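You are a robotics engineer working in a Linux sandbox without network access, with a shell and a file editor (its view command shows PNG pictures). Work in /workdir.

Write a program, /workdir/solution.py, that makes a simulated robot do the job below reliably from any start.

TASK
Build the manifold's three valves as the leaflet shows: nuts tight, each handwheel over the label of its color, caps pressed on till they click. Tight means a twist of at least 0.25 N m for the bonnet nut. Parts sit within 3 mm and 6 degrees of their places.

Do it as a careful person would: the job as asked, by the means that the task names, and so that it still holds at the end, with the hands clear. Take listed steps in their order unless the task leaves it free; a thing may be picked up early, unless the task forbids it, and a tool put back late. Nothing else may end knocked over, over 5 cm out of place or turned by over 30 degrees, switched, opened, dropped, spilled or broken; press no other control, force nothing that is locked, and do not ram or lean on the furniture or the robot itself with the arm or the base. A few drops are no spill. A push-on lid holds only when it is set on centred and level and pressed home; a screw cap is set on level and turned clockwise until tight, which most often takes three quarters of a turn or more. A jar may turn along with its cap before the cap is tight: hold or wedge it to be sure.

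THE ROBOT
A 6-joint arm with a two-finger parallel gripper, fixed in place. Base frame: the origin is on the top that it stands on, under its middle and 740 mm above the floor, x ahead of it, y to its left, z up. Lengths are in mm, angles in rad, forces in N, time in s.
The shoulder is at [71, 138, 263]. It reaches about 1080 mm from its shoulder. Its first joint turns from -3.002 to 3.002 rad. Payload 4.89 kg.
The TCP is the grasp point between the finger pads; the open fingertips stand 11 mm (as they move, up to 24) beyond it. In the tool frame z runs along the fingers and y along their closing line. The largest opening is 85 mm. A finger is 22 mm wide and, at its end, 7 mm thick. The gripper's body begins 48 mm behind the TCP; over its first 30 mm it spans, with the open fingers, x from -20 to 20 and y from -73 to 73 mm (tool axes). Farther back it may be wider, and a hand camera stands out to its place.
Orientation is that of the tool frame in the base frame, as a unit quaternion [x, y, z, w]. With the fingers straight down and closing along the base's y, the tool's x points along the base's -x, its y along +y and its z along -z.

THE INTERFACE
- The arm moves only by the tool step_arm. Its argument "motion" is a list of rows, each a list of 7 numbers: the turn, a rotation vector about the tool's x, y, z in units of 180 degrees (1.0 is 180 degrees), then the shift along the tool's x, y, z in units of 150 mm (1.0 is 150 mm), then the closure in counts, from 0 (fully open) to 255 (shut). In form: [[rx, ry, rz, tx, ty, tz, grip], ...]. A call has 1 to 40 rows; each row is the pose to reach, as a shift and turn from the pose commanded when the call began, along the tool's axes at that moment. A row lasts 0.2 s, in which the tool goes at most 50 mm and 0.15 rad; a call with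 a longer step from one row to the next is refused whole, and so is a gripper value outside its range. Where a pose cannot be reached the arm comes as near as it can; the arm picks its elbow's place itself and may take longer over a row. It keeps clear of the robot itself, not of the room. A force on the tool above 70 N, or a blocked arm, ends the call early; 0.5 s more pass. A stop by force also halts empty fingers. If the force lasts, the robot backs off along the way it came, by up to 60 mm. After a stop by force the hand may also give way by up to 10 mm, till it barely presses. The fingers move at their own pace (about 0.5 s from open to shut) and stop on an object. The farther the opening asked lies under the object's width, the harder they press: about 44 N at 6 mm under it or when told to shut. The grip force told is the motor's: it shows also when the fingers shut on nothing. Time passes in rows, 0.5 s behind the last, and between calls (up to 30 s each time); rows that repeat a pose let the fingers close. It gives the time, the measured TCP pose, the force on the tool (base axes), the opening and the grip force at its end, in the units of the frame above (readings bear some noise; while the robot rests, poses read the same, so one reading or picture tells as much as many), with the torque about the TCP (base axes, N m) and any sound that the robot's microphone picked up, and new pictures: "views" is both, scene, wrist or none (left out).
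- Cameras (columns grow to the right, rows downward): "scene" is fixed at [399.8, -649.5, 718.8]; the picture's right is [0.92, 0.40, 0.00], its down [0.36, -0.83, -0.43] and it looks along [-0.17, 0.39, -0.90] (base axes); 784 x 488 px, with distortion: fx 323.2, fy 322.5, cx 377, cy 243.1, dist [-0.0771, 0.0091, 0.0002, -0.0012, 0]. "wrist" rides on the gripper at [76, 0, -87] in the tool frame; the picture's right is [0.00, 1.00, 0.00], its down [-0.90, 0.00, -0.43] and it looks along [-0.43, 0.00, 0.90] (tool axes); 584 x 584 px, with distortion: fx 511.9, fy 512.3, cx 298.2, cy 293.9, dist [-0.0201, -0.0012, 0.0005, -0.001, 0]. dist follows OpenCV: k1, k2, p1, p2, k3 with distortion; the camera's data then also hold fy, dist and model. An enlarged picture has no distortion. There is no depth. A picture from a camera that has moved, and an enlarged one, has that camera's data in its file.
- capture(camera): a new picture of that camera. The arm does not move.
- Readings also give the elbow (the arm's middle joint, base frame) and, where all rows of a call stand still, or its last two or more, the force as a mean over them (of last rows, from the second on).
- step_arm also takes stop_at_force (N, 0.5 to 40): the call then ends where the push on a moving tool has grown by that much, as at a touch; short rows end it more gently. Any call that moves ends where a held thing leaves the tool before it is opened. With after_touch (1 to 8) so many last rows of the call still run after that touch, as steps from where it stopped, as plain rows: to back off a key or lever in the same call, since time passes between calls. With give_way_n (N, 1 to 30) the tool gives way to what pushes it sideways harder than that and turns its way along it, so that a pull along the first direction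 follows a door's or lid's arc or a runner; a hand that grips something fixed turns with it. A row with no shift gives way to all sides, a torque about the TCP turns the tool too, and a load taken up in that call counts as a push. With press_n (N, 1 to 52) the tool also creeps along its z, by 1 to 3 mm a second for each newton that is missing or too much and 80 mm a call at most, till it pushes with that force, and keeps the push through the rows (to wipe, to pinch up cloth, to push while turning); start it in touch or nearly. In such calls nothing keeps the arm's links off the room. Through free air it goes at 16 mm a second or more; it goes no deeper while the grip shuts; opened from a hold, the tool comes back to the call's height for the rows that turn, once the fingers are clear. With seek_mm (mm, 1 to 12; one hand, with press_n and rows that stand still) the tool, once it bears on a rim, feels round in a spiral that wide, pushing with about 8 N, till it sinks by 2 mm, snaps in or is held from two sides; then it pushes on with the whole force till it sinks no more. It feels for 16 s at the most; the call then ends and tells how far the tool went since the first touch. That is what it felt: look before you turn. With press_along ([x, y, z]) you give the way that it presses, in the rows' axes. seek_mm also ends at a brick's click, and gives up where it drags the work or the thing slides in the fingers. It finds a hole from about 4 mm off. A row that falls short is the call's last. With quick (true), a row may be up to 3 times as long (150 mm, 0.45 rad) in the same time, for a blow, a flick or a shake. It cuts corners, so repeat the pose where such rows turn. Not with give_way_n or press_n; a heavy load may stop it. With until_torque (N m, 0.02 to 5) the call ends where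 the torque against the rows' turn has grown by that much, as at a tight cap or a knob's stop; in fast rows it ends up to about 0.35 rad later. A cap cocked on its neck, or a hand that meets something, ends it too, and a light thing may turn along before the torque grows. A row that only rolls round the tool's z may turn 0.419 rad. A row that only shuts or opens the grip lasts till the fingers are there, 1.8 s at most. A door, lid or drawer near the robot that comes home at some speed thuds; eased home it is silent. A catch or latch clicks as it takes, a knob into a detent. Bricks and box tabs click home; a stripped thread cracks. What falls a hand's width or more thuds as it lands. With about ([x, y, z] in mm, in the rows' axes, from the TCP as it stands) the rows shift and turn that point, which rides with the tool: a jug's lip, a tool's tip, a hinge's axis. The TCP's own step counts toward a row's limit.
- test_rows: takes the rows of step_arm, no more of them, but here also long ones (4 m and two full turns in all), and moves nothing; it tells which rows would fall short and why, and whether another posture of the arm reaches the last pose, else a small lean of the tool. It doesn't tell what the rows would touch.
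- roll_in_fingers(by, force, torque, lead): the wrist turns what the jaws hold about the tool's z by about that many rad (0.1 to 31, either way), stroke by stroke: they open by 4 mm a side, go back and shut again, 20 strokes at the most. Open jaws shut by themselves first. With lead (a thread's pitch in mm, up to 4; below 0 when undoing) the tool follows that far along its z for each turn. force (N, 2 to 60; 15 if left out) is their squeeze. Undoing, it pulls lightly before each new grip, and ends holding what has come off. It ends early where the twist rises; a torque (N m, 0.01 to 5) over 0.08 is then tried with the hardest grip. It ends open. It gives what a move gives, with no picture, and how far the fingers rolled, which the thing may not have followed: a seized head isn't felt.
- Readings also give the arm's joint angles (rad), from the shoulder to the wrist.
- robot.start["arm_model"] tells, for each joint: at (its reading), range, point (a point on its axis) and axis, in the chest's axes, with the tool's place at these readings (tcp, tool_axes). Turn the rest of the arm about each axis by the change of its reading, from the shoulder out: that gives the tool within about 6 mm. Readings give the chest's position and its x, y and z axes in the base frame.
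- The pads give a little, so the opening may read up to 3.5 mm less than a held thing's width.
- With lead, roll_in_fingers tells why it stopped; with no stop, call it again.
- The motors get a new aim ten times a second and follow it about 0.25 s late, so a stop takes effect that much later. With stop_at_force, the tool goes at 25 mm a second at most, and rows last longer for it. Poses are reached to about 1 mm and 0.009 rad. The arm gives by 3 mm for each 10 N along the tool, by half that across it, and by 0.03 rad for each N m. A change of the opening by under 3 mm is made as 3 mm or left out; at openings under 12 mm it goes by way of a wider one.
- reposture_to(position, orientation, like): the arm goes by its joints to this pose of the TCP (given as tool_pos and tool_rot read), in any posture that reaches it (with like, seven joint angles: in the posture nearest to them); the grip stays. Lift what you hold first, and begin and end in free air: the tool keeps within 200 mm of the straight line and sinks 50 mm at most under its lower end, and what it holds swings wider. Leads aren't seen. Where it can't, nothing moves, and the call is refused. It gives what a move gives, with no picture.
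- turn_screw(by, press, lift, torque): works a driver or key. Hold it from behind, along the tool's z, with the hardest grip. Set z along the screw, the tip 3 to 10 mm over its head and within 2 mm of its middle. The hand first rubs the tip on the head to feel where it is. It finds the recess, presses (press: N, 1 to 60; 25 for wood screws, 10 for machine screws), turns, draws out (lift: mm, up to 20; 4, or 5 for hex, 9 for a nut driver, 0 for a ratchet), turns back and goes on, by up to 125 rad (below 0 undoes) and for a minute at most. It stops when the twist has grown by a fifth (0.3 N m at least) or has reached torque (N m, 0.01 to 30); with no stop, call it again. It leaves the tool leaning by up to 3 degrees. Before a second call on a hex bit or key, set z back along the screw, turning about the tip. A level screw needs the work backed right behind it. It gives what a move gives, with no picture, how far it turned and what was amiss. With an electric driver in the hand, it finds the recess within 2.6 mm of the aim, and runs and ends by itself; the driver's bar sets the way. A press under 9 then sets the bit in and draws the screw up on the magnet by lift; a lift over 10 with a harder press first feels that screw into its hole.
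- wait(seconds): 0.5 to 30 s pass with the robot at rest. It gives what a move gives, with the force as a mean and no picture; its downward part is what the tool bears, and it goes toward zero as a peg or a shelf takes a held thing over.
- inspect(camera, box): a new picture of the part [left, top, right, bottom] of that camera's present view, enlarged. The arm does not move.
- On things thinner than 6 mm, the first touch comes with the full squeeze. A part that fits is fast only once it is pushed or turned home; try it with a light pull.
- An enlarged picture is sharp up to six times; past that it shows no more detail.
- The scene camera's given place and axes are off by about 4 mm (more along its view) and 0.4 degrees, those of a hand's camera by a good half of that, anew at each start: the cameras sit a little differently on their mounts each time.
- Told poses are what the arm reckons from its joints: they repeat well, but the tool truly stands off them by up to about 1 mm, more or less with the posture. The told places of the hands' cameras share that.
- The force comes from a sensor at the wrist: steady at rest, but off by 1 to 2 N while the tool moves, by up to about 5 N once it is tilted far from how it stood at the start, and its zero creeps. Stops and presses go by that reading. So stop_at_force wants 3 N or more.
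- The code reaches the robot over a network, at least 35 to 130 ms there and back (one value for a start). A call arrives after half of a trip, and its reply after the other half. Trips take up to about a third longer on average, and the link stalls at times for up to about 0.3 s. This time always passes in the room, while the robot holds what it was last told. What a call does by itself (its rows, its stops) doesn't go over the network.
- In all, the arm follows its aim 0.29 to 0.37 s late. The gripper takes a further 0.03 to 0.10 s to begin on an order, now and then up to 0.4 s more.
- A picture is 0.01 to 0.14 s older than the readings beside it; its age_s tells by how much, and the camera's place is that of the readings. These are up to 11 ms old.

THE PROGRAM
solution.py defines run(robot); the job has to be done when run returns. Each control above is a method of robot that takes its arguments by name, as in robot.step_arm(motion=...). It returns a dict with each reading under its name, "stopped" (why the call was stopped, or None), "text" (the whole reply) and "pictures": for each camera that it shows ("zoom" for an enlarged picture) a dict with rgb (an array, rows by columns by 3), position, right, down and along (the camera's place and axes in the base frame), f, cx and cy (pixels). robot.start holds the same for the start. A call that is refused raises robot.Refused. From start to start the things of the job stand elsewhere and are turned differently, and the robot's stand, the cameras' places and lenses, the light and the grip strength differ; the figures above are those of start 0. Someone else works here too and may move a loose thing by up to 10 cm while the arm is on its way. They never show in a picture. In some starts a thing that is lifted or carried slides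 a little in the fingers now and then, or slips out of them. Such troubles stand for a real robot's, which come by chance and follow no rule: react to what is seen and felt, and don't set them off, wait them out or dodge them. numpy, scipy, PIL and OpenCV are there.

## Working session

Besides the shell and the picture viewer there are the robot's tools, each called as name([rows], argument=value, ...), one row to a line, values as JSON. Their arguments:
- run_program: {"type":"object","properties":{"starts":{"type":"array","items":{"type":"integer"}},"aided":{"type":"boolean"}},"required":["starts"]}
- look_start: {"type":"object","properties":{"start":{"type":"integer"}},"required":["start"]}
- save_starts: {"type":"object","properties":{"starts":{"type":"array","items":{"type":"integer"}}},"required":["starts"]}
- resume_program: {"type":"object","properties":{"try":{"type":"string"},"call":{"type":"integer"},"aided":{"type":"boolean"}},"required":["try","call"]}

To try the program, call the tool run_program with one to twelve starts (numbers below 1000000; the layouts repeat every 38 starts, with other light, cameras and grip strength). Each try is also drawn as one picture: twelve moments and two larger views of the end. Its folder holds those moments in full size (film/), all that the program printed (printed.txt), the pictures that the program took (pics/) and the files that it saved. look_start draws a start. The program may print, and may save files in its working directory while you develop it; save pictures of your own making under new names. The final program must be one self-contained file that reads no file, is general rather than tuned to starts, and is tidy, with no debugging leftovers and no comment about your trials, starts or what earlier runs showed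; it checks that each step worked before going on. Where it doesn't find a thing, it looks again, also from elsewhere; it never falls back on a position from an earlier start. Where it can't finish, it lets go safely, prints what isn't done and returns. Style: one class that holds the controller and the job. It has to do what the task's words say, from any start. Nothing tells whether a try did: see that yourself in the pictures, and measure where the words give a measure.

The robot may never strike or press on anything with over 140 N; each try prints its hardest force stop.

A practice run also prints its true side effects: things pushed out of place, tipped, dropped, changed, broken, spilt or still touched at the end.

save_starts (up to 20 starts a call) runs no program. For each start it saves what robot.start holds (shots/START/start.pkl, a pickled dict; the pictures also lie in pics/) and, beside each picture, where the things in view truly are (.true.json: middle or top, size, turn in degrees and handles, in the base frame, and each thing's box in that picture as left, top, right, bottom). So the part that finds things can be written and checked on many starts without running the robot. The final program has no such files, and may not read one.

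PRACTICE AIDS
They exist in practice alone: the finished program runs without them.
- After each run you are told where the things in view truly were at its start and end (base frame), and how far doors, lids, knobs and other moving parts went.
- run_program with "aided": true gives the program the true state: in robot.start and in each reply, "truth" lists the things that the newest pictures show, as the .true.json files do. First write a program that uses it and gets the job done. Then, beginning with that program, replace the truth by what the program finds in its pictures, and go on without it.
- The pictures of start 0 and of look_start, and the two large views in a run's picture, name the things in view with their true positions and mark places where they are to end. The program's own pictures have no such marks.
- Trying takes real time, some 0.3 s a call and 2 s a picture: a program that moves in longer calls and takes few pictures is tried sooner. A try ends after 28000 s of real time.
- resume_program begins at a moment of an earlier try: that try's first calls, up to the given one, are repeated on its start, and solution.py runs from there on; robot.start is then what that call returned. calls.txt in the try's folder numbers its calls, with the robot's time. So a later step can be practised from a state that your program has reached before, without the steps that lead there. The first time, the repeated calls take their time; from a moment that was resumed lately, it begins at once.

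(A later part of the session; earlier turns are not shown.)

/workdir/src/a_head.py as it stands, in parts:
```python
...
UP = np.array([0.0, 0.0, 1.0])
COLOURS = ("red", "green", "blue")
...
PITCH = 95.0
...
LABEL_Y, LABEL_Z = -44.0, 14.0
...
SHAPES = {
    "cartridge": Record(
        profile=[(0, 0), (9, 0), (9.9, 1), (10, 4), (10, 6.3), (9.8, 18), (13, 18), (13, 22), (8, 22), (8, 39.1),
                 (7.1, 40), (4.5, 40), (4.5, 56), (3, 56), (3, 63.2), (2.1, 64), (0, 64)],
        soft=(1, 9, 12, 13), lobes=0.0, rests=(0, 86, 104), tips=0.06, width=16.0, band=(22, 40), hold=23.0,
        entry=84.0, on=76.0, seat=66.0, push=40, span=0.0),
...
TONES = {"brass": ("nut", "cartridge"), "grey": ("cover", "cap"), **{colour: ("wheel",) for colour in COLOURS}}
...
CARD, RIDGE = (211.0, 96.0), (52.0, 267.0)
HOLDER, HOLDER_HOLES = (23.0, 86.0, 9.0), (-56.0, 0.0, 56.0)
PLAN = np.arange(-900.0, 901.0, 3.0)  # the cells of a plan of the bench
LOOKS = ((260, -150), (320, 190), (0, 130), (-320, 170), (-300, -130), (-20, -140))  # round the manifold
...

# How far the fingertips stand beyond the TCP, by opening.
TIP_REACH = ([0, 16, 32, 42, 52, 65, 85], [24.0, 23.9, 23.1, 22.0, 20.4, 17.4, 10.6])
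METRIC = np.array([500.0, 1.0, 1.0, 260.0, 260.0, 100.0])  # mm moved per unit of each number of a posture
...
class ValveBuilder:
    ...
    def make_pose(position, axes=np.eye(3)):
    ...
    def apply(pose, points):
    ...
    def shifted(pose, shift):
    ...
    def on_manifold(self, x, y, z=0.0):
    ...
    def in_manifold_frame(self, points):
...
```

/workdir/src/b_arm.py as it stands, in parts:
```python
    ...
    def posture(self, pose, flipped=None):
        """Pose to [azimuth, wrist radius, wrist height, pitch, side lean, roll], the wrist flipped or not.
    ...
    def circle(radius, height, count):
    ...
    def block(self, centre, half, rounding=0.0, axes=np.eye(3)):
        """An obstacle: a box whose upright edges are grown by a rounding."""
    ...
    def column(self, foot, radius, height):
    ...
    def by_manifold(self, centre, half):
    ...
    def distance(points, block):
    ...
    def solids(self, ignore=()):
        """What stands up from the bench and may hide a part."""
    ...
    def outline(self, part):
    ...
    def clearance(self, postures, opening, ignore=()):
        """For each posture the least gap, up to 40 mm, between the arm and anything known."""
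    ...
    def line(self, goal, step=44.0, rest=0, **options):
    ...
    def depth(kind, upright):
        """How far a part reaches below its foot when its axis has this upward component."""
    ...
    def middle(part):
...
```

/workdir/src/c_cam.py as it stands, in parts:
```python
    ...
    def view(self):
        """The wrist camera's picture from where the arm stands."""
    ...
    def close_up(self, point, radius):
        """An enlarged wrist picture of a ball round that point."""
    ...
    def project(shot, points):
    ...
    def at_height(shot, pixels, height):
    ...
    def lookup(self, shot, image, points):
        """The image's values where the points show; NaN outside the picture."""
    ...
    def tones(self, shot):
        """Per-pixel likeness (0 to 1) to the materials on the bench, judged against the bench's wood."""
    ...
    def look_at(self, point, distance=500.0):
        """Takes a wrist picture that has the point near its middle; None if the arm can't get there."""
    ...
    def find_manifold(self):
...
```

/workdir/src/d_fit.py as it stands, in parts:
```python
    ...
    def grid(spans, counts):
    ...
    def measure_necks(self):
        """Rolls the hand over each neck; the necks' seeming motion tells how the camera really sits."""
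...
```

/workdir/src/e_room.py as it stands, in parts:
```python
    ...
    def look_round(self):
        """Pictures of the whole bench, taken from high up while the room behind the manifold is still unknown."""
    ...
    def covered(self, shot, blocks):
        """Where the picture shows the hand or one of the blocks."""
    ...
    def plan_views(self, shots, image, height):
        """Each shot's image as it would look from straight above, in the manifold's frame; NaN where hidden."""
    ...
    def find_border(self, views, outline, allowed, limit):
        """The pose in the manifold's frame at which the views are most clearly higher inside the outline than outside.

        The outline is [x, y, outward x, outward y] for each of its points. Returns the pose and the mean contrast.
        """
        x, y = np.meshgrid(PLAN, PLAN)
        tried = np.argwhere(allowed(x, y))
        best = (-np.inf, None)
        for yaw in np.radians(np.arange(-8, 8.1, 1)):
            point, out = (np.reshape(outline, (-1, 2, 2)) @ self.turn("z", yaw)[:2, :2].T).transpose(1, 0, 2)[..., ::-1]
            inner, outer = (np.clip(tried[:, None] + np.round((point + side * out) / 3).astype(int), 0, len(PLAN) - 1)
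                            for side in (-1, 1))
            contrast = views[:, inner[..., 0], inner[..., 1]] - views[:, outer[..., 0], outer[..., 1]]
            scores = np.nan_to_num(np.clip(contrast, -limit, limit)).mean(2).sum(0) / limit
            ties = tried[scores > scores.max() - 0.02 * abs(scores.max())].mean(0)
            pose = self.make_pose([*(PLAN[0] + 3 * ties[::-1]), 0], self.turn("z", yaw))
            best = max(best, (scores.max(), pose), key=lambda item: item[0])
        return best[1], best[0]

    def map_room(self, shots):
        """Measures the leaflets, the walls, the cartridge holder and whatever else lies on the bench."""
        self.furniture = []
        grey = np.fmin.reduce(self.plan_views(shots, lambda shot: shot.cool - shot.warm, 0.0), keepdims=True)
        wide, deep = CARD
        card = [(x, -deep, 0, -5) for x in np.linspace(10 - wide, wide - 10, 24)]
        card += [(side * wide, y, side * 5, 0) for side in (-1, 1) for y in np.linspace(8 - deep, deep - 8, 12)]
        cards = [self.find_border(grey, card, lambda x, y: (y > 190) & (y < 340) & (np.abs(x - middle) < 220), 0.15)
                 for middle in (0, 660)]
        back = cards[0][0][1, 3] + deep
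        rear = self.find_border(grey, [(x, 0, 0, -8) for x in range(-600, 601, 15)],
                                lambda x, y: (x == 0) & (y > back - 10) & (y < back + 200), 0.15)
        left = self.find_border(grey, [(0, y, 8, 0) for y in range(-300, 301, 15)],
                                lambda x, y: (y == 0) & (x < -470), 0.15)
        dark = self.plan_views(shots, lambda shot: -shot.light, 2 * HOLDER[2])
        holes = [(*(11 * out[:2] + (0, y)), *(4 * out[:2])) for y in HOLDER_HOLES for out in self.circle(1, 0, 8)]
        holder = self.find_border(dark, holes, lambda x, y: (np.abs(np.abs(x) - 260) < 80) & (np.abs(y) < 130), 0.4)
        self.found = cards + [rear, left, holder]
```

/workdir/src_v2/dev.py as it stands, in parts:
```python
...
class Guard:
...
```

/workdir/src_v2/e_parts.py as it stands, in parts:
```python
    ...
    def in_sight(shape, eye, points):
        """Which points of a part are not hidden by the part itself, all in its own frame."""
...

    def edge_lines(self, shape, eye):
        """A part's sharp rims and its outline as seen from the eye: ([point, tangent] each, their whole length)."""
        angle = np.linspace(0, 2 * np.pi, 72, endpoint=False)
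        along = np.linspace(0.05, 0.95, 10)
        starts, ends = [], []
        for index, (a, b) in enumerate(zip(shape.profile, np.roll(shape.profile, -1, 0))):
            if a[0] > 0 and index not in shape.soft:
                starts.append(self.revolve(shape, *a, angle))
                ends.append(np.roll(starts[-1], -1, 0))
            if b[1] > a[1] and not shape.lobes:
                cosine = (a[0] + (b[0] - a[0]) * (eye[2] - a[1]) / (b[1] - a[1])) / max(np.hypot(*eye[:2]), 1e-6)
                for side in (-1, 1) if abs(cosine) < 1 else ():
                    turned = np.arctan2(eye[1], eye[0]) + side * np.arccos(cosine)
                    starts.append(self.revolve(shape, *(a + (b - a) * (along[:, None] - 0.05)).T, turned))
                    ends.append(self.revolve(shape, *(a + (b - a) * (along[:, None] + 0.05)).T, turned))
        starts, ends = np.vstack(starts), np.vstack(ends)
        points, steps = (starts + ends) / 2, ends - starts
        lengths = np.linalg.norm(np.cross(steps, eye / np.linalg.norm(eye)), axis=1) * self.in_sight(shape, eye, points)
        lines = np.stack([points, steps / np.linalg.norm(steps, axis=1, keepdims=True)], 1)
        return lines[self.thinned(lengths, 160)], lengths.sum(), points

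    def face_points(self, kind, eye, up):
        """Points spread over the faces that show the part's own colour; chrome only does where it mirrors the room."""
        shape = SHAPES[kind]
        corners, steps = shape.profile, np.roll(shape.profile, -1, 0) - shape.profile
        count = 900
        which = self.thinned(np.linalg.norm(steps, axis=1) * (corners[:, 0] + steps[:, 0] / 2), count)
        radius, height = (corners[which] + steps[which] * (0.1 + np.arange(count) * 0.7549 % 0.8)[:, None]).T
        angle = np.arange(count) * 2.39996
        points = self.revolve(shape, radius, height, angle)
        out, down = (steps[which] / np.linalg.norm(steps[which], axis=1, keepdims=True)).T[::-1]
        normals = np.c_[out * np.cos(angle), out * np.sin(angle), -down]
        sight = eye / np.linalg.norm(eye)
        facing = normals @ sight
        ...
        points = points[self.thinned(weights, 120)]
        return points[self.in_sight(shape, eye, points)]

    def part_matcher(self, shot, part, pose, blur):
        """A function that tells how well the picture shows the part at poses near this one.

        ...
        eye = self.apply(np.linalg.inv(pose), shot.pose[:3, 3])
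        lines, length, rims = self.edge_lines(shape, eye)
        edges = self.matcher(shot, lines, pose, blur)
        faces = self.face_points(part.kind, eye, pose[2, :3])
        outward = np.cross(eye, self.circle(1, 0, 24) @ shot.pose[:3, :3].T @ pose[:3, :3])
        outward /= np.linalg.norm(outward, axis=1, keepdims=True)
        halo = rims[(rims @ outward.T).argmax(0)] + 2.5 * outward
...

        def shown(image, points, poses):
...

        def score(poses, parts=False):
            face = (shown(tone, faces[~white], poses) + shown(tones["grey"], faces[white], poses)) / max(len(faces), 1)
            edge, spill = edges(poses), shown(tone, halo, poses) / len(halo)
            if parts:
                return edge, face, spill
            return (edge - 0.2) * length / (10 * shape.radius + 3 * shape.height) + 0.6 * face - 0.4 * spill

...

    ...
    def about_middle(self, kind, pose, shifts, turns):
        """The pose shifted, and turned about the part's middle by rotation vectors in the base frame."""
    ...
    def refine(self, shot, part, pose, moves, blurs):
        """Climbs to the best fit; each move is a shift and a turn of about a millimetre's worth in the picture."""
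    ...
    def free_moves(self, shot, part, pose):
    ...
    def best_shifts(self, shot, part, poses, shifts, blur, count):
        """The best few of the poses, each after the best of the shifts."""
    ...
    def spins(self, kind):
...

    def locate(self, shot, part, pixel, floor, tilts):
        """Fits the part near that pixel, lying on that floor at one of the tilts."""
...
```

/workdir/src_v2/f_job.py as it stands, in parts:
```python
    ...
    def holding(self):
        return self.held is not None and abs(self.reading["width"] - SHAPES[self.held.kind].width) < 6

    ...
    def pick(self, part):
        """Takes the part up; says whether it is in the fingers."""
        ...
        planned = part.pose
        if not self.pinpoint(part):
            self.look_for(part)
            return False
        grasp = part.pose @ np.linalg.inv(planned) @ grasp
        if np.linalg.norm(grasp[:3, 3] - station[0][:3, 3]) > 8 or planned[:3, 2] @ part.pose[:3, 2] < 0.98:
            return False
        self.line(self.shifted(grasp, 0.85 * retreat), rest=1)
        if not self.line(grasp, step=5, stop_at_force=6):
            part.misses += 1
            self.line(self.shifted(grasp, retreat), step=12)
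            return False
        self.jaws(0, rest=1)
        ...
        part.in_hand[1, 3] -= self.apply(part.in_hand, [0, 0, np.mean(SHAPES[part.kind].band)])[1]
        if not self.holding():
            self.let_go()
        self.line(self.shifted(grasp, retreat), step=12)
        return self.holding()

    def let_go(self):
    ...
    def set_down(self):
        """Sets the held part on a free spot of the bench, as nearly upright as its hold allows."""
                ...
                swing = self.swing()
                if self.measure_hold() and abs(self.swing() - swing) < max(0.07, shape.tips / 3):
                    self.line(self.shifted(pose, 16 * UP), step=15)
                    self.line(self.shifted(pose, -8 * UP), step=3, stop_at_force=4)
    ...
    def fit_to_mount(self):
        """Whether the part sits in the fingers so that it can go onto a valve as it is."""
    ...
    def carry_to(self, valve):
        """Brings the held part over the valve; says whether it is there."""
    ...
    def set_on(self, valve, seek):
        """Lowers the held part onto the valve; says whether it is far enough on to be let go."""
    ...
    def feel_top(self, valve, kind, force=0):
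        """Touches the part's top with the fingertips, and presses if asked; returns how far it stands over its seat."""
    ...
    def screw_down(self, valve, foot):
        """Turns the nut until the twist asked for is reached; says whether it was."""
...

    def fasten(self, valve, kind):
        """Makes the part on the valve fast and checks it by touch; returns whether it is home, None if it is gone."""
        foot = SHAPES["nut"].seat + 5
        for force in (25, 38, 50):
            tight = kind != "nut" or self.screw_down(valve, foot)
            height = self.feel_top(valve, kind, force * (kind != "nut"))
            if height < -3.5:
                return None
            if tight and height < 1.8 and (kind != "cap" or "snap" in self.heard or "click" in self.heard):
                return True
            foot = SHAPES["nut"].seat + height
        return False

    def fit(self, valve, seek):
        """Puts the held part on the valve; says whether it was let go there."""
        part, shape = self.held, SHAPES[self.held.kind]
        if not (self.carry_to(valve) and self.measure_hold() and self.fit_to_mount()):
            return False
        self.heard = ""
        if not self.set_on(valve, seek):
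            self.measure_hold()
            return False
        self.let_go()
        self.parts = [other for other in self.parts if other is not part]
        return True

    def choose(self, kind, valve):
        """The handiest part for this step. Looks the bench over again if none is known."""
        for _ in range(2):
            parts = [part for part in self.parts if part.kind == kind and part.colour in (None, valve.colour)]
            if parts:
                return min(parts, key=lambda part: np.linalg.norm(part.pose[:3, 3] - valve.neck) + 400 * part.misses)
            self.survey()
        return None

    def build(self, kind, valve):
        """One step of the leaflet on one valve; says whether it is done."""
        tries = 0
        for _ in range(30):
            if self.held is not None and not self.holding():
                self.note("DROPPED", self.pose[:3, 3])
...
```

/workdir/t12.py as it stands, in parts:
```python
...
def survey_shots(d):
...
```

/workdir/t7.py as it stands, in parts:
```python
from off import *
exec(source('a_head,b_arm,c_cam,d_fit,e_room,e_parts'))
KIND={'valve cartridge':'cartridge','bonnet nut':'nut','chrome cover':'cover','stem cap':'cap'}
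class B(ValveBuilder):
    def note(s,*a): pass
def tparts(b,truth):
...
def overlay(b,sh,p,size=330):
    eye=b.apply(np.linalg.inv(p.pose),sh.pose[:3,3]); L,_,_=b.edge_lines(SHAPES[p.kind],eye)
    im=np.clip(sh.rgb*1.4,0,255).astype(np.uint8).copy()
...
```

```bash
cd /workdir && python3 - <<'EOF'
s=open('src/e_room.py').read()
s=s[:s.index('    def map_room')]+'''    def map_room(self, shots):
        """Measures the leaflets, the walls, the cartridge holder and whatever else lies on the bench."""
        self.furniture, self.floors = [], [self.by_manifold((0, 0, LABEL_Z / 2), (160, 62, LABEL_Z / 2))]
        grey = np.fmin.reduce(self.plan_views(shots, lambda shot: shot.cool - shot.warm, 0.0), keepdims=True)
        x, y = np.meshgrid(PLAN, PLAN)
        wide, deep = CARD
        card = [(along, -deep, 0, -5) for along in np.linspace(10 - wide, wide - 10, 24)]
        card += [(side * wide, along, side * 5, 0) for side in (-1, 1) for along in np.linspace(8 - deep, deep - 8, 12)]
        open_bench = np.ones(x.shape, bool)
        for _ in range(3):
            pose = self.find_border(grey, card, open_bench & (y > 190) & (y < 340) & (x > -350), 0.15)
            if pose is None:
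                break
            self.furniture += self.leaflet(self.frame @ pose)
            open_bench &= np.abs(x - pose[0, 3]) > 2 * wide
        if not self.furniture:
            raise RuntimeError("the leaflet was not found")
        rear = self.find_border(grey, [(along, 0, 0, -8) for along in range(-600, 601, 15)], (x == 0) & (y > 320), 0.15)
        left = self.find_border(grey, [(0, along, 8, 0) for along in range(-300, 301, 15)], (y == 0) & (x < -470), 0.15)
        self.limits = [self.by_manifold((1100, 0, 80), (500, 300, 80))]
        for pose, centre, half in ((rear, (0, 502, 500), (1500, 500, 500)), (rear, (0, 488, 830), (1500, 500, 500)),
                                   (left, (-505, 0, 500), (500, 1500, 500))):
            if pose is not None:
                self.limits.append(self.block(self.apply(self.frame @ pose, centre), half, 0, (self.frame @ pose)[:3, :3]))
        dark = self.plan_views(shots, lambda shot: -shot.light, 2 * HOLDER[2])
        holes = [(*(11 * out[:2] + (0, at)), *(4 * out[:2])) for at in HOLDER_HOLES for out in self.circle(1, 0, 8)]
        pose = self.find_border(dark, holes, (np.abs(np.abs(x) - 260) < 80) & (np.abs(y) < 130), 0.4)
        if pose is not None:
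            pose = self.frame @ pose
            self.floors.append(self.block(pose[:3, 3] + HOLDER[2] * UP, HOLDER, 0, pose[:3, :3]))
        self.furniture += self.clutter(shots)

    def leaflet(self, pose):
        faces = []
        for foot in (-CARD[1], CARD[1]):
            run, rise = RIDGE[0] - foot, RIDGE[1]
            faces.append(self.block(self.apply(pose, [0, foot + run / 2, rise / 2]), [CARD[0] + 2, np.hypot(run, rise) / 2, 4],
                                    0, pose[:3, :3] @ self.turn("x", np.arctan2(rise, run))))
        return faces + [self.block(pose[:3, 3], [*CARD, 1], 0, pose[:3, :3])]

    def clutter(self, shots):
        """Columns over the things on the bench that are too large to be parts."""
        grey = np.fmin.reduce(self.plan_views(shots, lambda shot: shot.cool - shot.warm, 0.0))
        points = self.on_manifold(*np.meshgrid(PLAN, PLAN), 5.0)
        taken = (np.nan_to_num(grey) > 0.15) & np.all([self.distance(points, block) > 10 for block in self.limits], 0)
        taken = cv2.morphologyEx(taken.astype(np.uint8), cv2.MORPH_OPEN, np.ones((3, 3)))
        columns = []
        for contour in cv2.findContours(taken, cv2.RETR_EXTERNAL, cv2.CHAIN_APPROX_SIMPLE)[0]:
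            centre, radius = cv2.minEnclosingCircle(PLAN[contour[:, 0]].astype(np.float32))
            if 55 < radius < 110 and 9 * cv2.contourArea(contour) > 1.4 * radius ** 2:
                columns.append(self.column(self.on_manifold(*centre), radius + 2, 40))
        return columns
'''
s=s.replace('''        The outline is [x, y, outward x, outward y] for each of its points. Returns the pose and the mean contrast.
        """
        x, y = np.meshgrid(PLAN, PLAN)
        tried = np.argwhere(allowed(x, y))
        best = (-np.inf, None)
''','''        The outline is [x, y, outward x, outward y] for each of its points. None if it shows at no allowed cell.
        """
        tried = np.argwhere(allowed)
        best = (0.28, None)
''').replace('        return best[1], best[0]','        return best[1]').replace('np.radians(np.arange(-8, 8.1, 1)):','np.radians(np.arange(-8, 8.1, 1)) if len(tried) else ():')
open('src/e_room.py','w').write(s)

def sub(fn,a,b,cnt=1):
    s=open(fn).read(); assert a in s,(fn,a); open(fn,'w').write(s.replace(a,b,cnt))
f='src/e_parts.py'
sub(f,'''    def edge_lines(self, shape, eye):
        """A part's sharp rims and its outline as seen from the eye: ([point, tangent] each, their whole length)."""''',
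'''    def edge_lines(self, shape, eye, shows):
        """A part's sharp rims and its outline as seen from the eye: ([point, tangent] each, their length, all points)."""''')
sub(f,' * self.in_sight(shape, eye, points)\n',' * shows(points)\n')
sub(f,'        return points[self.in_sight(shape, eye, points)]\n','        return points\n')
sub(f,'''        lines, length, rims = self.edge_lines(shape, eye)
''','''
        def shows(points):
            aside = np.abs(self.apply(np.linalg.inv(shot.tool) @ pose, points)[:, 1]) * (part is self.held)
            return self.in_sight(shape, eye, points) & (aside < shot.opening / 2 - 0.3)

        lines, length, rims = self.edge_lines(shape, eye, shows)
''')
sub(f,'''pose[2, :3])
        outward''','''pose[2, :3])
        faces = faces[shows(faces)]
        outward''')
sub(f,'shown(tone, halo, poses) / len(halo)','shown(tone, halo, poses) / len(halo) * (part is not self.held)')
sub(f,'(edge - 0.2) * length','(edge - 0.3) * length')
s=open(f).read()
s=s[:s.index('    def locate(')]+'''    def locate(self, shot, part, pixel, floor, tilt):
        """Fits the part near that pixel, lying on that floor at that tilt."""
        shape, fits = SHAPES[part.kind], []
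        yaws = np.radians(np.arange(0, 360, 15) if tilt % 180 else [0])
        axes = (self.turn("z", yaws)[:, None] @ self.turn("y", np.radians(tilt)) @ self.spins(part.kind)).reshape(-1, 3, 3)
        height = floor + self.depth(part.kind, axes[0, 2, 2]) + shape.height / 2 * axes[0, 2, 2]
        poses = self.make_pose(self.at_height(shot, pixel, height) - shape.height / 2 * axes[..., 2], axes)
        for pose in self.best_shifts(shot, part, poses, self.grid((14, 14, 0), (15, 15, 1)), 1.4, 4 if tilt % 180 else 1):
            turns = [UP] * bool(tilt % 180) + [pose[:3, 2]] * bool(shape.lobes)
            moves = list(np.eye(6)[:2]) + [np.r_[0, 0, 0, turn / 25] for turn in turns]
            fits.append(self.refine(shot, part, pose, moves, (1.0, 0.5, 0.25)))
        return max(fits, key=lambda fit: fit.evidence)

    @staticmethod
    def convincing(fit, edge=0.33):
        return fit.edge > edge and fit.face > 0.35 and fit.spill < 0.5 and fit.evidence > 0.45

    def examine(self, shot, part, pixel, floor):
        """Fits the part in a close picture however it lies, leaning on something too."""
        shape = SHAPES[part.kind]
        fits = [self.locate(shot, part, pixel, floor, tilt) for tilt in shape.rests if tilt % 180 == 0]
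        if not any(self.convincing(fit, 0.55) for fit in fits):
            fits += [self.locate(shot, part, pixel, floor, tilt) for tilt in shape.rests if tilt % 180]
        rivals = []
        for fit in sorted(fits, key=lambda fit: -fit.evidence)[:2]:
            rivals.append((fit, self.refine(shot, part, fit.pose, self.free_moves(shot, part, fit.pose), (1.5, 0.6, 0.25))))
        fit, free = max(rivals, key=lambda pair: max(pair[0].evidence, pair[1].evidence) + 0.04 * pair[0].pose[2, 2])
        self.note("examine", part.kind, fit.pose[:3, 3], fit.pose[2, 2], np.array([fit.edge, fit.face, fit.spill, fit.evidence, free.evidence]), free.pose[:3, 3], free.pose[2, 2])
        same = free.pose[:3, 2] @ fit.pose[:3, 2] > 0.992 and np.linalg.norm(free.pose[:3, 3] - fit.pose[:3, 3]) < 8
        if same or free.evidence < fit.evidence + 0.15:
            return Record(**{**vars(max(fit, free, key=lambda fit: fit.evidence)), "pose": fit.pose})
        sunk = self.depth(part.kind, free.pose[2, 2]) - free.pose[2, 3]
        sight = free.pose[:3, 3] - shot.pose[:3, 3]
        free.pose = self.shifted(free.pose, sight * max(sunk, 0) / sight[2])
        return free

    def axis_turned(self, old, new):
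        """The new pose with the old one's spin about the part's axis."""
        turn = Rotation.align_vectors(new[None, :3, 2], old[None, :3, 2])[0]
        return self.make_pose(new[:3, 3], turn.as_matrix() @ old[:3, :3])

    def fit_hold(self, shot, part):
        """Fits the held part, which may have slid or swung in the fingers."""
        shape, expected = SHAPES[part.kind], shot.tool @ part.in_hand
        spun = expected @ self.make_pose([0, 0, 0], self.spins(part.kind))
        ahead, across, along = np.c_[shot.tool[:3, :3].T, np.zeros((3, 3))]
        spin = [np.r_[0, 0, 0, expected[:3, 2] / 25]] * bool(shape.lobes)
        pose = self.best_shifts(shot, part, spun, np.linspace(-2, 2, 5)[:, None] * ahead[:3], 0.7, 1)[0]
        still = self.refine(shot, part, pose, [ahead, across] + spin, (0.5, 0.25))
        poses = [self.about_middle(part.kind, pose, 0, swing * across[:3]) for pose in spun
                 for swing in np.radians(np.arange(-100, 101, 10))]
        shifts = self.grid((14, 0, 16), (15, 1, 17)) @ shot.tool[:3, :3].T
        fits = []
        for pose in self.best_shifts(shot, part, spun, shifts, 1.2, 1) + self.best_shifts(shot, part, poses, shifts, 1.2, 3):
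            moves = self.free_moves(shot, part, pose)
            moves = moves[1:3] + moves[5:] + [np.roll(across, 3) / max(shape.radius, 15)]
            pose = self.refine(shot, part, pose, moves, (1.0, 0.5)).pose
            fits.append(self.refine(shot, part, pose, moves + [across], (0.4, 0.25)))
        slid = max(fits, key=lambda fit: fit.evidence - 0.01 * abs((fit.pose - expected)[:3, 3] @ ahead[:3]))
        self.note("hold", part.kind, *[np.r_[(fit.pose - expected)[:3, 3] @ shot.tool[:3, :3], np.degrees(np.arccos(min(1, fit.pose[:3, 2] @ expected[:3, 2]))), fit.edge, fit.evidence] for fit in (still, slid)])
        return still, slid
'''
open(f,'w').write(s)
EOF
cat > src/e_watch.py <<'EOF'

    # ------------------------------------------------------------------ keeping track of the loose parts

    def floor_at(self, point):
        under = [block for block in self.floors if self.distance(np.r_[point[:2], 1.0], block) < 0]
        return max([2 * block.half[2] for block in under] + [0.0])

    def still_there(self, shot, part, hidden):
        """False if the picture has a clear view of the part's place and doesn't show it there."""
        body = self.apply(part.pose, self.circle(0.8 * SHAPES[part.kind].radius, 0.7 * SHAPES[part.kind].height, 8))
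        ahead = (self.middle(part) - shot.pose[:3, 3]) @ shot.pose[:3, 2] > 50
        if not ahead or np.any(self.lookup(shot, hidden.astype(np.float32), body) != 0):
            return True
        return self.part_matcher(shot, part, part.pose, 1.0)(part.pose[None], parts=True)[1][0] > 0.2

    def candidates(self, shot):
        """Yields (tone, point) for the patches of a part's colour that nothing known accounts for."""
        known = self.covered(shot, self.solids())
        labels = self.covered(shot, [self.by_manifold((0, LABEL_Y, LABEL_Z), (PITCH + 42, 14, 0))])
        for tone in TONES:
            mask = (cv2.GaussianBlur(self.tones(shot)[tone], (0, 0), 1.5) > 0.35) & ~known & ~labels
            mask = cv2.morphologyEx(mask.astype(np.uint8), cv2.MORPH_CLOSE, np.ones((7, 7)))
            _, _, boxes, centres = cv2.connectedComponentsWithStats(mask)
            for (*_, width, height, area), point in zip(boxes[1:], self.at_height(shot, centres, 14.0)[1:]):
                scale = np.linalg.norm(point - shot.pose[:3, 3]) / shot.lens[0, 0]
                sized = area * scale ** 2 > 80 and 7 < min(width, height) * scale and max(width, height) * scale < 110
                if sized and scale < 1.7 and all(self.distance(point, block) > 8 for block in self.limits):
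                    yield tone, point

    def identify(self, tone, point):
        """The part that a close picture shows at that point, or None."""
        shot, floor = self.close_up(point, 50), self.floor_at(point)
        parts = [Record(kind=kind, colour=tone if tone in COLOURS else None, misses=0) for kind in TONES[tone]]
        fits = [self.locate(shot, part, self.project(shot, point), floor, 0) for part in parts]
        if not any(self.convincing(fit, 0.55) for fit in fits):
            fits = [self.examine(shot, part, self.project(shot, point), floor) for part in parts]
        part, fit = max(zip(parts, fits), key=lambda pair: pair[1].evidence)
        self.note("identify", part.kind, fit.pose[:3, 3], fit.pose[2, 2], np.array([fit.edge, fit.face, fit.spill, fit.evidence]))
        part.pose = fit.pose
        return part if self.convincing(fit) else None

    def notice(self, shot):
        """Brings the list of loose parts up to date with the present view."""
        self.parts = [part for part in self.parts if self.still_there(shot, part, self.covered(shot, self.solids([part])))]
        for tone, point in islice(self.candidates(shot), 14):
            part = self.identify(tone, point)
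            if part is not None:
                twins = [other for other in self.parts if np.linalg.norm(self.middle(other) - self.middle(part)) < 20]
                self.parts = [other for other in self.parts if not any(other is twin for twin in twins)] + [part]

    def look_near(self, point, distance=420.0):
        self.opening = 85.0
        shot = self.look_at(np.r_[point[:2], 0.0], distance)
        if shot is not None:
            self.notice(shot)

    def survey(self):
        for x, y in LOOKS:
            self.look_near(self.on_manifold(x, y), 500.0)

    def pinpoint(self, part):
        """Measures the part in a close picture and checks what is round it; says whether it is there."""
        point = self.middle(part)
        shot = self.close_up(point, SHAPES[part.kind].height / 2 + SHAPES[part.kind].radius + 8)
        fit = self.examine(shot, part, self.project(shot, point), self.floor_at(point))
        if not self.convincing(fit):
            return False
        part.pose = self.axis_turned(part.pose, fit.pose)
        self.notice(self.view())
        return True

    def look_for(self, part):
        """Forgets where the part was and looks round that place."""
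        self.parts = [other for other in self.parts if other is not part]
        self.look_near(self.middle(part))

    def look_after_drop(self):
        part, self.held = self.held, None
        part.pose = self.pose @ part.in_hand
        self.reading = self.robot.wait(seconds=2)
        self.look_for(part)

    def measure_hold(self):
        """Looks how the part sits in the fingers now."""
        part, shape = self.held, SHAPES[self.held.kind]
        shot = self.close_up(self.apply(self.pose @ part.in_hand, [0, 0, shape.height / 2]), shape.height / 2 + shape.radius + 10)
        expected = shot.tool @ part.in_hand
        still, slid = self.fit_hold(shot, part)
        fit = slid if slid.evidence > still.evidence + 0.12 else still
        if fit.edge > 0.3:
            part.in_hand = np.linalg.inv(shot.tool) @ self.axis_turned(expected, fit.pose)
EOF
sed -i "s/e_room,e_parts'/e_room,e_parts,e_watch'/; s/L,_,_=b.edge_lines(SHAPES\[p.kind\],eye)/L,_,_=b.edge_lines(SHAPES[p.kind],eye,lambda q:b.in_sight(SHAPES[p.kind],eye,q))/" t7.py
cat > t14.py <<'EOF'
from t12 import *
import time
for d in sys.argv[1:]:
    b,wide,ev=survey_shots(d); t=time.time(); b.map_room(wide)
    F=lambda L:' '.join('(%d %d r%d)'%(*b.in_manifold_frame(x.pose[:3,3])[:2],x.rounding) for x in L)
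    T={}
    for e in ev[:len(wide)]:
        for p in tparts(b,e['truth']): T[tuple(p.centre.round(-1))]=p
    hit={k:0 for k in T}; false=[]
    for sh in wide[1:]:
        for tone,pt in b.candidates(sh):
            m=[k for k,p in T.items() if p.kind in TONES[tone] and np.linalg.norm(b.project(sh,p.centre)-b.project(sh,pt))<(20)]
            for k in m: hit[k]+=1
            if not m: false.append((tone[:2],*b.in_manifold_frame(pt)[:2].astype(int).tolist()))
    print(d[5:],'%.1fs'%(time.time()-t),F(b.furniture[2:3]+b.furniture[5:]),len(b.limits),len(b.floors),'parts',len(T),'missed',[(T[k].kind,b.in_manifold_frame(k)[:2].round()) for k in T if not hit[k]],'false',len(false),false[:6])
EOF
python3 t14.py runs/018_start* runs/017_start{2,13}
```

```text
018_start1 1.9s (-13 266 r0) (689 269 r0) (466 34 r91) 4 2 parts 15 missed [] false 16 [('gr', 197, -6), ('gr', 219, -415), ('gr', 400, -46), ('gr', 200, 0), ('gr', 14, 156), ('gr', 202, 6)]
018_start15 1.8s (0 267 r0) (688 271 r0) (467 36 r90) 4 2 parts 15 missed [] false 9 [('gr', 309, 83), ('gr', 403, -471), ('br', 258, 367), ('gr', 307, 96), ('gr', -250, 21), ('gr', -391, -150)]
018_start17 1.8s (-1 267 r0) (688 263 r0) (465 32 r90) 4 2 parts 15 missed [] false 17 [('gr', 68, -169), ('gr', 47, -331), ('gr', 255, 7), ('gr', 144, -49), ('gr', 55, -147), ('gr', 1, -71)]
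018_start3 1.8s (-1 267 r0) (687 266 r0) (464 35 r89) 4 2 parts 15 missed [] false 14 [('gr', 287, 50), ('gr', 44, -320), ('gr', 285, 54), ('gr', 181, -13), ('gr', 283, 52), ('gr', -338, 193)]
018_start4 1.9s (-30 264 r0) (688 269 r0) (467 33 r91) 4 2 parts 15 missed [] false 15 [('gr', 278, 124), ('gr', 218, -418), ('gr', 275, 136), ('gr', 30, 156), ('gr', 261, 141), ('gr', -198, 161)]
018_start5 1.9s (6 262 r0) (690 272 r0) (466 34 r91) 4 2 parts 15 missed [] false 9 [('gr', 0, -189), ('gr', 411, -445), ('gr', -78, 104), ('gr', -206, -35), ('gr', -91, 93), ('gr', -383, -144)]
018_start6 1.7s (-39 253 r0) (694 262 r0) (469 30 r92) 4 2 parts 15 missed [] false 13 [('gr', 84, 86), ('gr', 341, -58), ('gr', 88, 102), ('bl', 87, 101), ('gr', 65, 91), ('gr', 162, -79)]
018_start7 1.9s (3 269 r0) (687 268 r0) (466 36 r90) 4 2 parts 15 missed [] false 11 [('gr', 103, -401), ('gr', 61, -435), ('gr', 289, -91), ('gr', 86, 111), ('gr', 83, 107), ('gr', -271, 84)]
018_start8 1.9s (3 270 r0) (691 273 r0) (470 34 r91) 4 2 parts 15 missed [] false 17 [('gr', 334, -417), ('gr', 290, -419), ('gr', 129, -161), ('gr', 176, -419), ('gr', 404, -52), ('gr', -265, 94)]
018_start9 1.9s (-40 252 r0) (686 270 r0) (465 36 r90) 4 2 parts 15 missed [] false 13 [('gr', 241, 111), ('gr', 72, -423), ('gr', 235, 126), ('gr', 297, -78), ('gr', 230, 125), ('gr', 137, -141)]
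017_start2 1.9s (14 271 r0) (694 266 r0) (468 36 r91) 4 2 parts 15 missed [] false 12 [('gr', 61, -119), ('gr', -5, -194), ('gr', 215, -423), ('gr', -208, -38), ('gr', 56, -116), ('gr', -458, -43)]
017_start13 2.2s (0 273 r0) (687 273 r0) (469 35 r91) 4 2 parts 15 missed [] false 22 [('gr', 103, 61), ('gr', 209, -339), ('gr', 88, -414), ('gr', 53, -445), ('gr', 320, 267), ('gr', 297, -86)]
```

```bash
cd /workdir && python3 - <<'EOF'
def sub(fn,a,b,cnt=1):
    s=open(fn).read(); assert a in s,(fn,a); open(fn,'w').write(s.replace(a,b,cnt))
f='src/e_watch.py'
s=open(f).read()
i,j=s.index('    def candidates'),s.index('    def identify')
s=s[:i]+'''    def candidates(self, shot):
        """(tone, point) for each patch of a part's colour that nothing known accounts for, the largest first."""
        known = self.covered(shot, self.solids() + [self.by_manifold((0, LABEL_Y, LABEL_Z), (PITCH + 42, 14, 0))])
        found = []
        for tone in TONES:
            mask = (cv2.GaussianBlur(self.tones(shot)[tone], (0, 0), 1.5) > 0.35) & ~known
            mask = cv2.morphologyEx(mask.astype(np.uint8), cv2.MORPH_CLOSE, np.ones((7, 7)))
            _, _, boxes, centres = cv2.connectedComponentsWithStats(mask)
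            for (*_, width, height, area), point in zip(boxes[1:], self.at_height(shot, centres[1:], 14.0) if mask.any() else ()):
                scale = np.linalg.norm(point - shot.pose[:3, 3]) / shot.lens[0, 0]
                sized = area * scale ** 2 > 80 and 7 < min(width, height) * scale and max(width, height) * scale < 110
                on_bench = self.in_manifold_frame(point)[1] > -390 and all(self.distance(point, block) > 8 for block in self.limits)
                if sized and on_bench and scale < 1.7:
                    found.append((-area * scale ** 2, tone, point))
        return [(tone, point) for _, tone, point in sorted(found, key=lambda item: item[0])]

'''+s[j:]
i,j=s.index('    def notice'),s.index('    def measure_hold')
s=s[:i]+'''    def forget(self, *parts):
        self.parts = [part for part in self.parts if not any(part is other for other in parts)]

    def notice(self, shot):
        """Brings the list of loose parts up to date with the present view."""
        self.forget(*[part for part in self.parts if not self.still_there(shot, part, self.covered(shot, self.solids([part])))])
        found = []
        for tone, point in self.candidates(shot)[:14]:
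            if any(self.lookup(shot, self.covered(shot, self.outline(part)).astype(np.float32), point) for part in found):
                continue
            part = self.identify(tone, point)
            if part is None:
                continue
            found.append(part)
            twins = [other for other in self.parts if np.linalg.norm(self.middle(other) - self.middle(part))
                     < 0.7 * (SHAPES[other.kind].radius + SHAPES[part.kind].radius)]
            if twins and (twins[0].kind, twins[0].colour) == (part.kind, part.colour):
                twins[0].pose = self.axis_turned(twins[0].pose, part.pose)
            else:
                self.forget(*twins)
                self.parts.append(part)

    def survey(self, points, enough=lambda: False):
        for x, y in points:
            shot = None if enough() else self.look_at(self.on_manifold(x, y))
            if shot is not None:
                self.notice(shot)

    def pinpoint(self, part):
        """Checks what is round the part and measures it in a close picture; says whether it is there."""
        self.notice(self.view())
        if not any(part is other for other in self.parts):
            return False
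        point = self.middle(part)
        shot = self.close_up(point, SHAPES[part.kind].height / 2 + SHAPES[part.kind].radius + 8)
        fit = self.examine(shot, part, self.project(shot, point), self.floor_at(point))
        if self.convincing(fit):
            part.pose = self.axis_turned(part.pose, fit.pose)
        return self.convincing(fit)

    def look_for(self, part):
        """Looks afresh at the place where the part was."""
        shot = self.look_at(np.r_[self.middle(part)[:2], 0.0], 420.0)
        self.forget(part)
        if shot is not None:
            self.notice(shot)

    def look_after_drop(self):
        part, self.held = self.held, None
        part.pose = self.make_pose([*(self.pose @ part.in_hand)[:2, 3], 0.0])
        self.reading = self.robot.wait(seconds=2)
        self.look_for(part)

'''+s[j:]
open(f,'w').write(s)

f='src/f_job.py'
sub(f,'''        return self.held is not None and abs(self.reading["width"] - SHAPES[self.held.kind].width) < 6''',
'''        return self.held is not None and self.reading["width"] > 3.5''')
sub(f,'''        if not self.pinpoint(part):
            self.look_for(part)
            return False
        grasp = part.pose @ np.linalg.inv(planned) @ grasp
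        if np.linalg.norm(grasp[:3, 3] - station[0][:3, 3]) > 8 or planned[:3, 2] @ part.pose[:3, 2] < 0.98:
            return False
''','''        if not self.pinpoint(part):
            self.note("MOVED", part.kind, planned[:3, 3])
            self.look_for(part)
            return False
        grasp = part.pose @ np.linalg.inv(planned) @ grasp
        way = self.posture(np.array([self.shifted(grasp, share * retreat) for share in (0, 0.3, 0.6, 1)]))
        if (np.linalg.norm(grasp[:3, 3] - station[0][:3, 3]) > 8 or planned[:3, 2] @ part.pose[:3, 2] < 0.98
                or self.clearance(way, self.opening, [part]).min() < -0.5):
            self.note("REPLAN", part.kind, planned[:3, 3], part.pose[:3, 3], part.pose[2, 2])
            return False
''')
sub(f,'''        if not self.holding():
            self.let_go()
        self.line(self.shifted(grasp, retreat), step=12)
''','''        if abs(self.reading["width"] - SHAPES[part.kind].width) > 6:
            self.note("MISGRIP", self.reading["width"])
            part.misses += 1
            self.let_go()
        self.line(self.shifted(grasp, retreat), step=12)
''')
sub(f,'''                if self.measure_hold() and abs(self.swing() - swing) < max(0.07, shape.tips / 3):''','''                self.measure_hold()
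                if abs(self.swing() - swing) < max(0.07, shape.tips / 3):''')
s=open(f).read()
i=s.index('    def fasten(')
s=s[:i]+'''    def fasten(self, valve, kind):
        """Makes the part on the valve fast and checks it by touch; returns whether it is home, None if it is gone."""
        tight = kind != "nut"
        for force in (25, 38, 50, 50):
            height = self.feel_top(valve, kind, force * (kind != "nut"))
            if height < -3.3:
                return None
            if tight and height < 1.8 and (kind != "cap" or "snap" in self.heard or "click" in self.heard):
                return True
            if kind == "nut":
                tight = self.screw_down(valve, SHAPES["nut"].seat + height)
        return False

    def fit(self, valve, seek):
        """Puts the held part on the valve; says whether it was let go there."""
        part = self.held
        if not self.carry_to(valve):
            return False
        self.measure_hold()
        if not self.fit_to_mount():
            return False
        self.heard = ""
        if not self.set_on(valve, seek):
            return False
        self.let_go()
        self.forget(part)
        return True

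    def choose(self, kind, valve):
        """The handiest part for this step. Looks the bench over again, also from elsewhere, if none is known."""
        def fitting():
            return [part for part in self.parts if part.kind == kind and part.colour in (None, valve.colour)]

        self.survey(LOOKS + MORE_LOOKS, fitting)
        return min(fitting(), default=None,
                   key=lambda part: np.linalg.norm(part.pose[:3, 3] - valve.neck) + 400 * part.misses)

    def build(self, kind, valve):
        """One step of the leaflet on one valve; says whether it is done."""
        tries = 0
        for _ in range(30):
            if self.held is not None and not self.holding():
                self.note("DROPPED", self.pose[:3, 3])
                self.look_after_drop()
            elif self.held is None:
                part = self.choose(kind, valve)
                if part is None:
                    return bool(self.fasten(valve, kind))
                if part.misses > 8:
                    return False
                self.note("pick", kind, part.pose[:3, 3], part.pose[2, 2])
                self.pick(part)
            elif not self.fit_to_mount() or tries % 3 == 2:
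                self.note("SETDOWN", tries, self.swing())
                tries += tries % 3 == 2
                self.set_down()
            elif self.fit(valve, seek=tries > 0):
                home = self.fasten(valve, kind)
                if home is not None:
                    return home
                self.note("GONE")
            else:
                self.note("RETRY")
                tries += 1
        return False

    def prepare(self):
        self.find_manifold()
        shots = self.look_round()
        self.map_room(shots)
        self.measure_necks()
        self.map_room(shots)
        self.survey(LOOKS)
        self.note("parts", len(self.parts), *[part.kind for part in self.parts])

    def assemble(self):
        for step, (kind, shape) in enumerate(SHAPES.items()):
            for valve in self.valves:
                if len(valve.done) == step:
                    if self.build(kind, valve):
                        valve.done.append(kind)
                    valve.outline.append((shape.radius, shape.seat + shape.height))
                    self.empty_hand()

    def empty_hand(self):
        for _ in range(3):
            if self.holding():
                self.set_down()
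        if self.holding():
            raise RuntimeError("no place was found to set the held part down")
        self.held = None

    def run(self):
        try:
            self.prepare()
            self.assemble()
            self.look_at(self.frame[:3, 3], 450.0)
        except (RuntimeError, self.robot.Refused) as trouble:
            print("Stopped:", trouble)
        for valve in self.valves:
            if len(valve.done) < len(SHAPES):
                print(f"Not done on the {valve.colour} valve:", ", ".join(list(SHAPES)[len(valve.done):]))
'''
open(f,'w').write(s)
sub('src/a_head.py','\n# How far the fingertips','''MORE_LOOKS = ((-130, 20), (130, 20), (-460, 10), (-470, 270), (400, 50), (-160, -290), (120, -290), (-430, -290))

# How far the fingertips''')
EOF
cat > src/r_un.py <<'EOF'

class Dev(ValveBuilder):
    def note(s,*a): s.robot.note(*a)
def run(robot):
    Dev(Guard(robot,1300,7000)).run()
EOF
cat > m.sh <<'EOF'
python3 mk.py a_head,b_arm,c_cam,d_fit,e_room,e_parts,e_watch,f_job,dev,${1:-r_un}
EOF
sh m.sh
```

```text
(no output)
```

run_program(starts=[2,3,13])

```text
start 2: the program ran to its end; ended at 1052 s after 460 calls; force stops 0; side effects: none; picture: runs/023_start2/film.png
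truly, at the start (base frame, mm): valve cartridge middle [374.0, -566.0, 32.0], turned -66.0 degrees; chrome cover middle [198.0, -385.0, 11.0], turned -101.0 degrees; blue handwheel middle [235.0, -494.0, 8.0], turned -108.0 degrees; valve cartridge middle [307.0, -518.0, 32.0], turned 120.0 degrees; chrome cover middle [33.0, -626.0, 11.0], turned 48.0 degrees; red handwheel middle [84.0, -335.0, 8.0], turned 83.0 degrees; valve cartridge middle [206.0, -785.0, 32.0], turned -77.0 degrees; chrome cover middle [-252.0, -597.0, 11.0], turned -102.0 degrees; green handwheel middle [108.0, -701.0, 8.0], turned -36.0 degrees; bonnet nut middle [396.0, -834.0, 8.0], turned -38.0 degrees; stem cap middle [490.0, -593.0, 8.0], turned -30.0 degrees; bonnet nut middle [335.0, -899.0, 8.0], turned -121.0 degrees; stem cap middle [183.0, -725.0, 8.0], turned -173.0 degrees; stem cap middle [291.0, -405.0, 8.0], turned 64.0 degrees
truly, at the end (base frame, mm): valve cartridge middle [127.0, -552.0, 98.0], turned -96.0 degrees; chrome cover middle [195.0, -618.0, 85.0], turned -100.0 degrees; blue handwheel middle [262.0, -686.0, 114.0], turned -109.0 degrees; chrome cover middle [261.0, -686.0, 85.0], turned 67.0 degrees; red handwheel middle [195.0, -619.0, 114.0], turned 89.0 degrees; chrome cover middle [127.0, -551.0, 85.0], turned -156.0 degrees; green handwheel middle [127.0, -552.0, 114.0], turned -39.0 degrees; stem cap middle [127.0, -552.0, 130.0], turned -60.0 degrees; stem cap middle [262.0, -686.0, 130.0], turned -173.0 degrees; stem cap middle [195.0, -619.0, 130.0], turned -5.0 degrees; leaflet middle [-5.0, -798.0, 133.0], turned 135.0 degrees; cartridge holder middle [318.0, -799.0, 9.0], turned 135.0 degrees

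start 3: the program ran to its end; ended at 1114 s after 496 calls; force stops 1, the hardest at 70 N; side effects: none; picture: runs/023_start3/film.png
truly, at the start (base frame, mm): valve cartridge middle [202.0, -419.0, 32.0], turned 140.0 degrees; chrome cover middle [-16.0, -503.0, 11.0], turned -166.0 degrees; blue handwheel middle [-82.0, -345.0, 8.0], turned 149.0 degrees; valve cartridge middle [165.0, -644.0, 32.0], turned -119.0 degrees; chrome cover middle [58.0, -304.0, 11.0], turned 144.0 degrees; red handwheel middle [-240.0, -404.0, 8.0], turned -127.0 degrees; valve cartridge middle [298.0, -813.0, 32.0], turned -112.0 degrees; chrome cover middle [-97.0, -438.0, 11.0], turned -44.0 degrees; green handwheel middle [-5.0, -394.0, 8.0], turned 166.0 degrees; bonnet nut middle [483.0, -641.0, 8.0], turned -40.0 degrees; stem cap middle [375.0, -502.0, 8.0], turned -114.0 degrees; bonnet nut middle [348.0, -550.0, 8.0], turned -50.0 degrees; stem cap middle [71.0, -623.0, 8.0], turned -47.0 degrees; bonnet nut middle [381.0, -723.0, 8.0], turned 86.0 degrees; stem cap middle [344.0, -450.0, 8.0], turned -32.0 degrees
truly, at the end (base frame, mm): chrome cover middle [226.0, -580.0, 85.0], turned -165.0 degrees; blue handwheel middle [227.0, -580.0, 114.0], turned 160.0 degrees; chrome cover middle [159.0, -512.0, 85.0], turned 145.0 degrees; red handwheel middle [159.0, -513.0, 114.0], turned 180.0 degrees; valve cartridge middle [92.0, -446.0, 98.0], turned -131.0 degrees; chrome cover middle [92.0, -445.0, 85.0], turned -59.0 degrees; green handwheel middle [92.0, -445.0, 114.0], turned 50.0 degrees; stem cap middle [92.0, -446.0, 130.0], turned -144.0 degrees; stem cap middle [227.0, -580.0, 130.0], turned 3.0 degrees; stem cap middle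 [159.0, -513.0, 130.0], turned -52.0 degrees; leaflet middle [-31.0, -703.0, 133.0], turned 135.0 degrees; cartridge holder middle [283.0, -693.0, 9.0], turned 135.0 degrees

start 13: the program ran to its end; ended at 972 s after 454 calls; force stops 0; side effects: none; picture: runs/023_start13/film.png
truly, at the start (base frame, mm): valve cartridge middle [265.0, -544.0, 32.0], turned 88.0 degrees; chrome cover middle [371.0, -603.0, 11.0], turned -110.0 degrees; blue handwheel middle [-223.0, -582.0, 8.0], turned 66.0 degrees; valve cartridge middle [263.0, -931.0, 32.0], turned 78.0 degrees; chrome cover middle [-27.0, -390.0, 11.0], turned -46.0 degrees; red handwheel middle [86.0, -662.0, 8.0], turned 19.0 degrees; valve cartridge middle [403.0, -472.0, 32.0], turned 92.0 degrees; chrome cover middle [-30.0, -510.0, 11.0], turned -114.0 degrees; green handwheel middle [154.0, -381.0, 8.0], turned -2.0 degrees; bonnet nut middle [368.0, -888.0, 8.0], turned -116.0 degrees; stem cap middle [451.0, -514.0, 8.0], turned -3.0 degrees; bonnet nut middle [184.0, -784.0, 8.0], turned -164.0 degrees; stem cap middle [9.0, -598.0, 8.0], turned -58.0 degrees; bonnet nut middle [449.0, -774.0, 8.0], turned 69.0 degrees; stem cap middle [455.0, -632.0, 8.0], turned -117.0 degrees
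truly, at the end (base frame, mm): chrome cover middle [262.0, -685.0, 85.0], turned -121.0 degrees; blue handwheel middle [262.0, -686.0, 114.0], turned -9.0 degrees; valve cartridge middle [127.0, -552.0, 98.0], turned 68.0 degrees; chrome cover middle [127.0, -551.0, 85.0], turned -66.0 degrees; red handwheel middle [194.0, -619.0, 114.0], turned 0.0 degrees; green handwheel middle [127.0, -551.0, 114.0], turned -20.0 degrees; stem cap middle [127.0, -552.0, 130.0], turned -32.0 degrees; stem cap middle [194.0, -619.0, 130.0], turned -38.0 degrees; stem cap middle [262.0, -686.0, 130.0], turned -137.0 degrees; leaflet middle [4.0, -809.0, 133.0], turned 135.0 degrees; cartridge holder middle [318.0, -799.0, 9.0], turned 135.0 degrees
```

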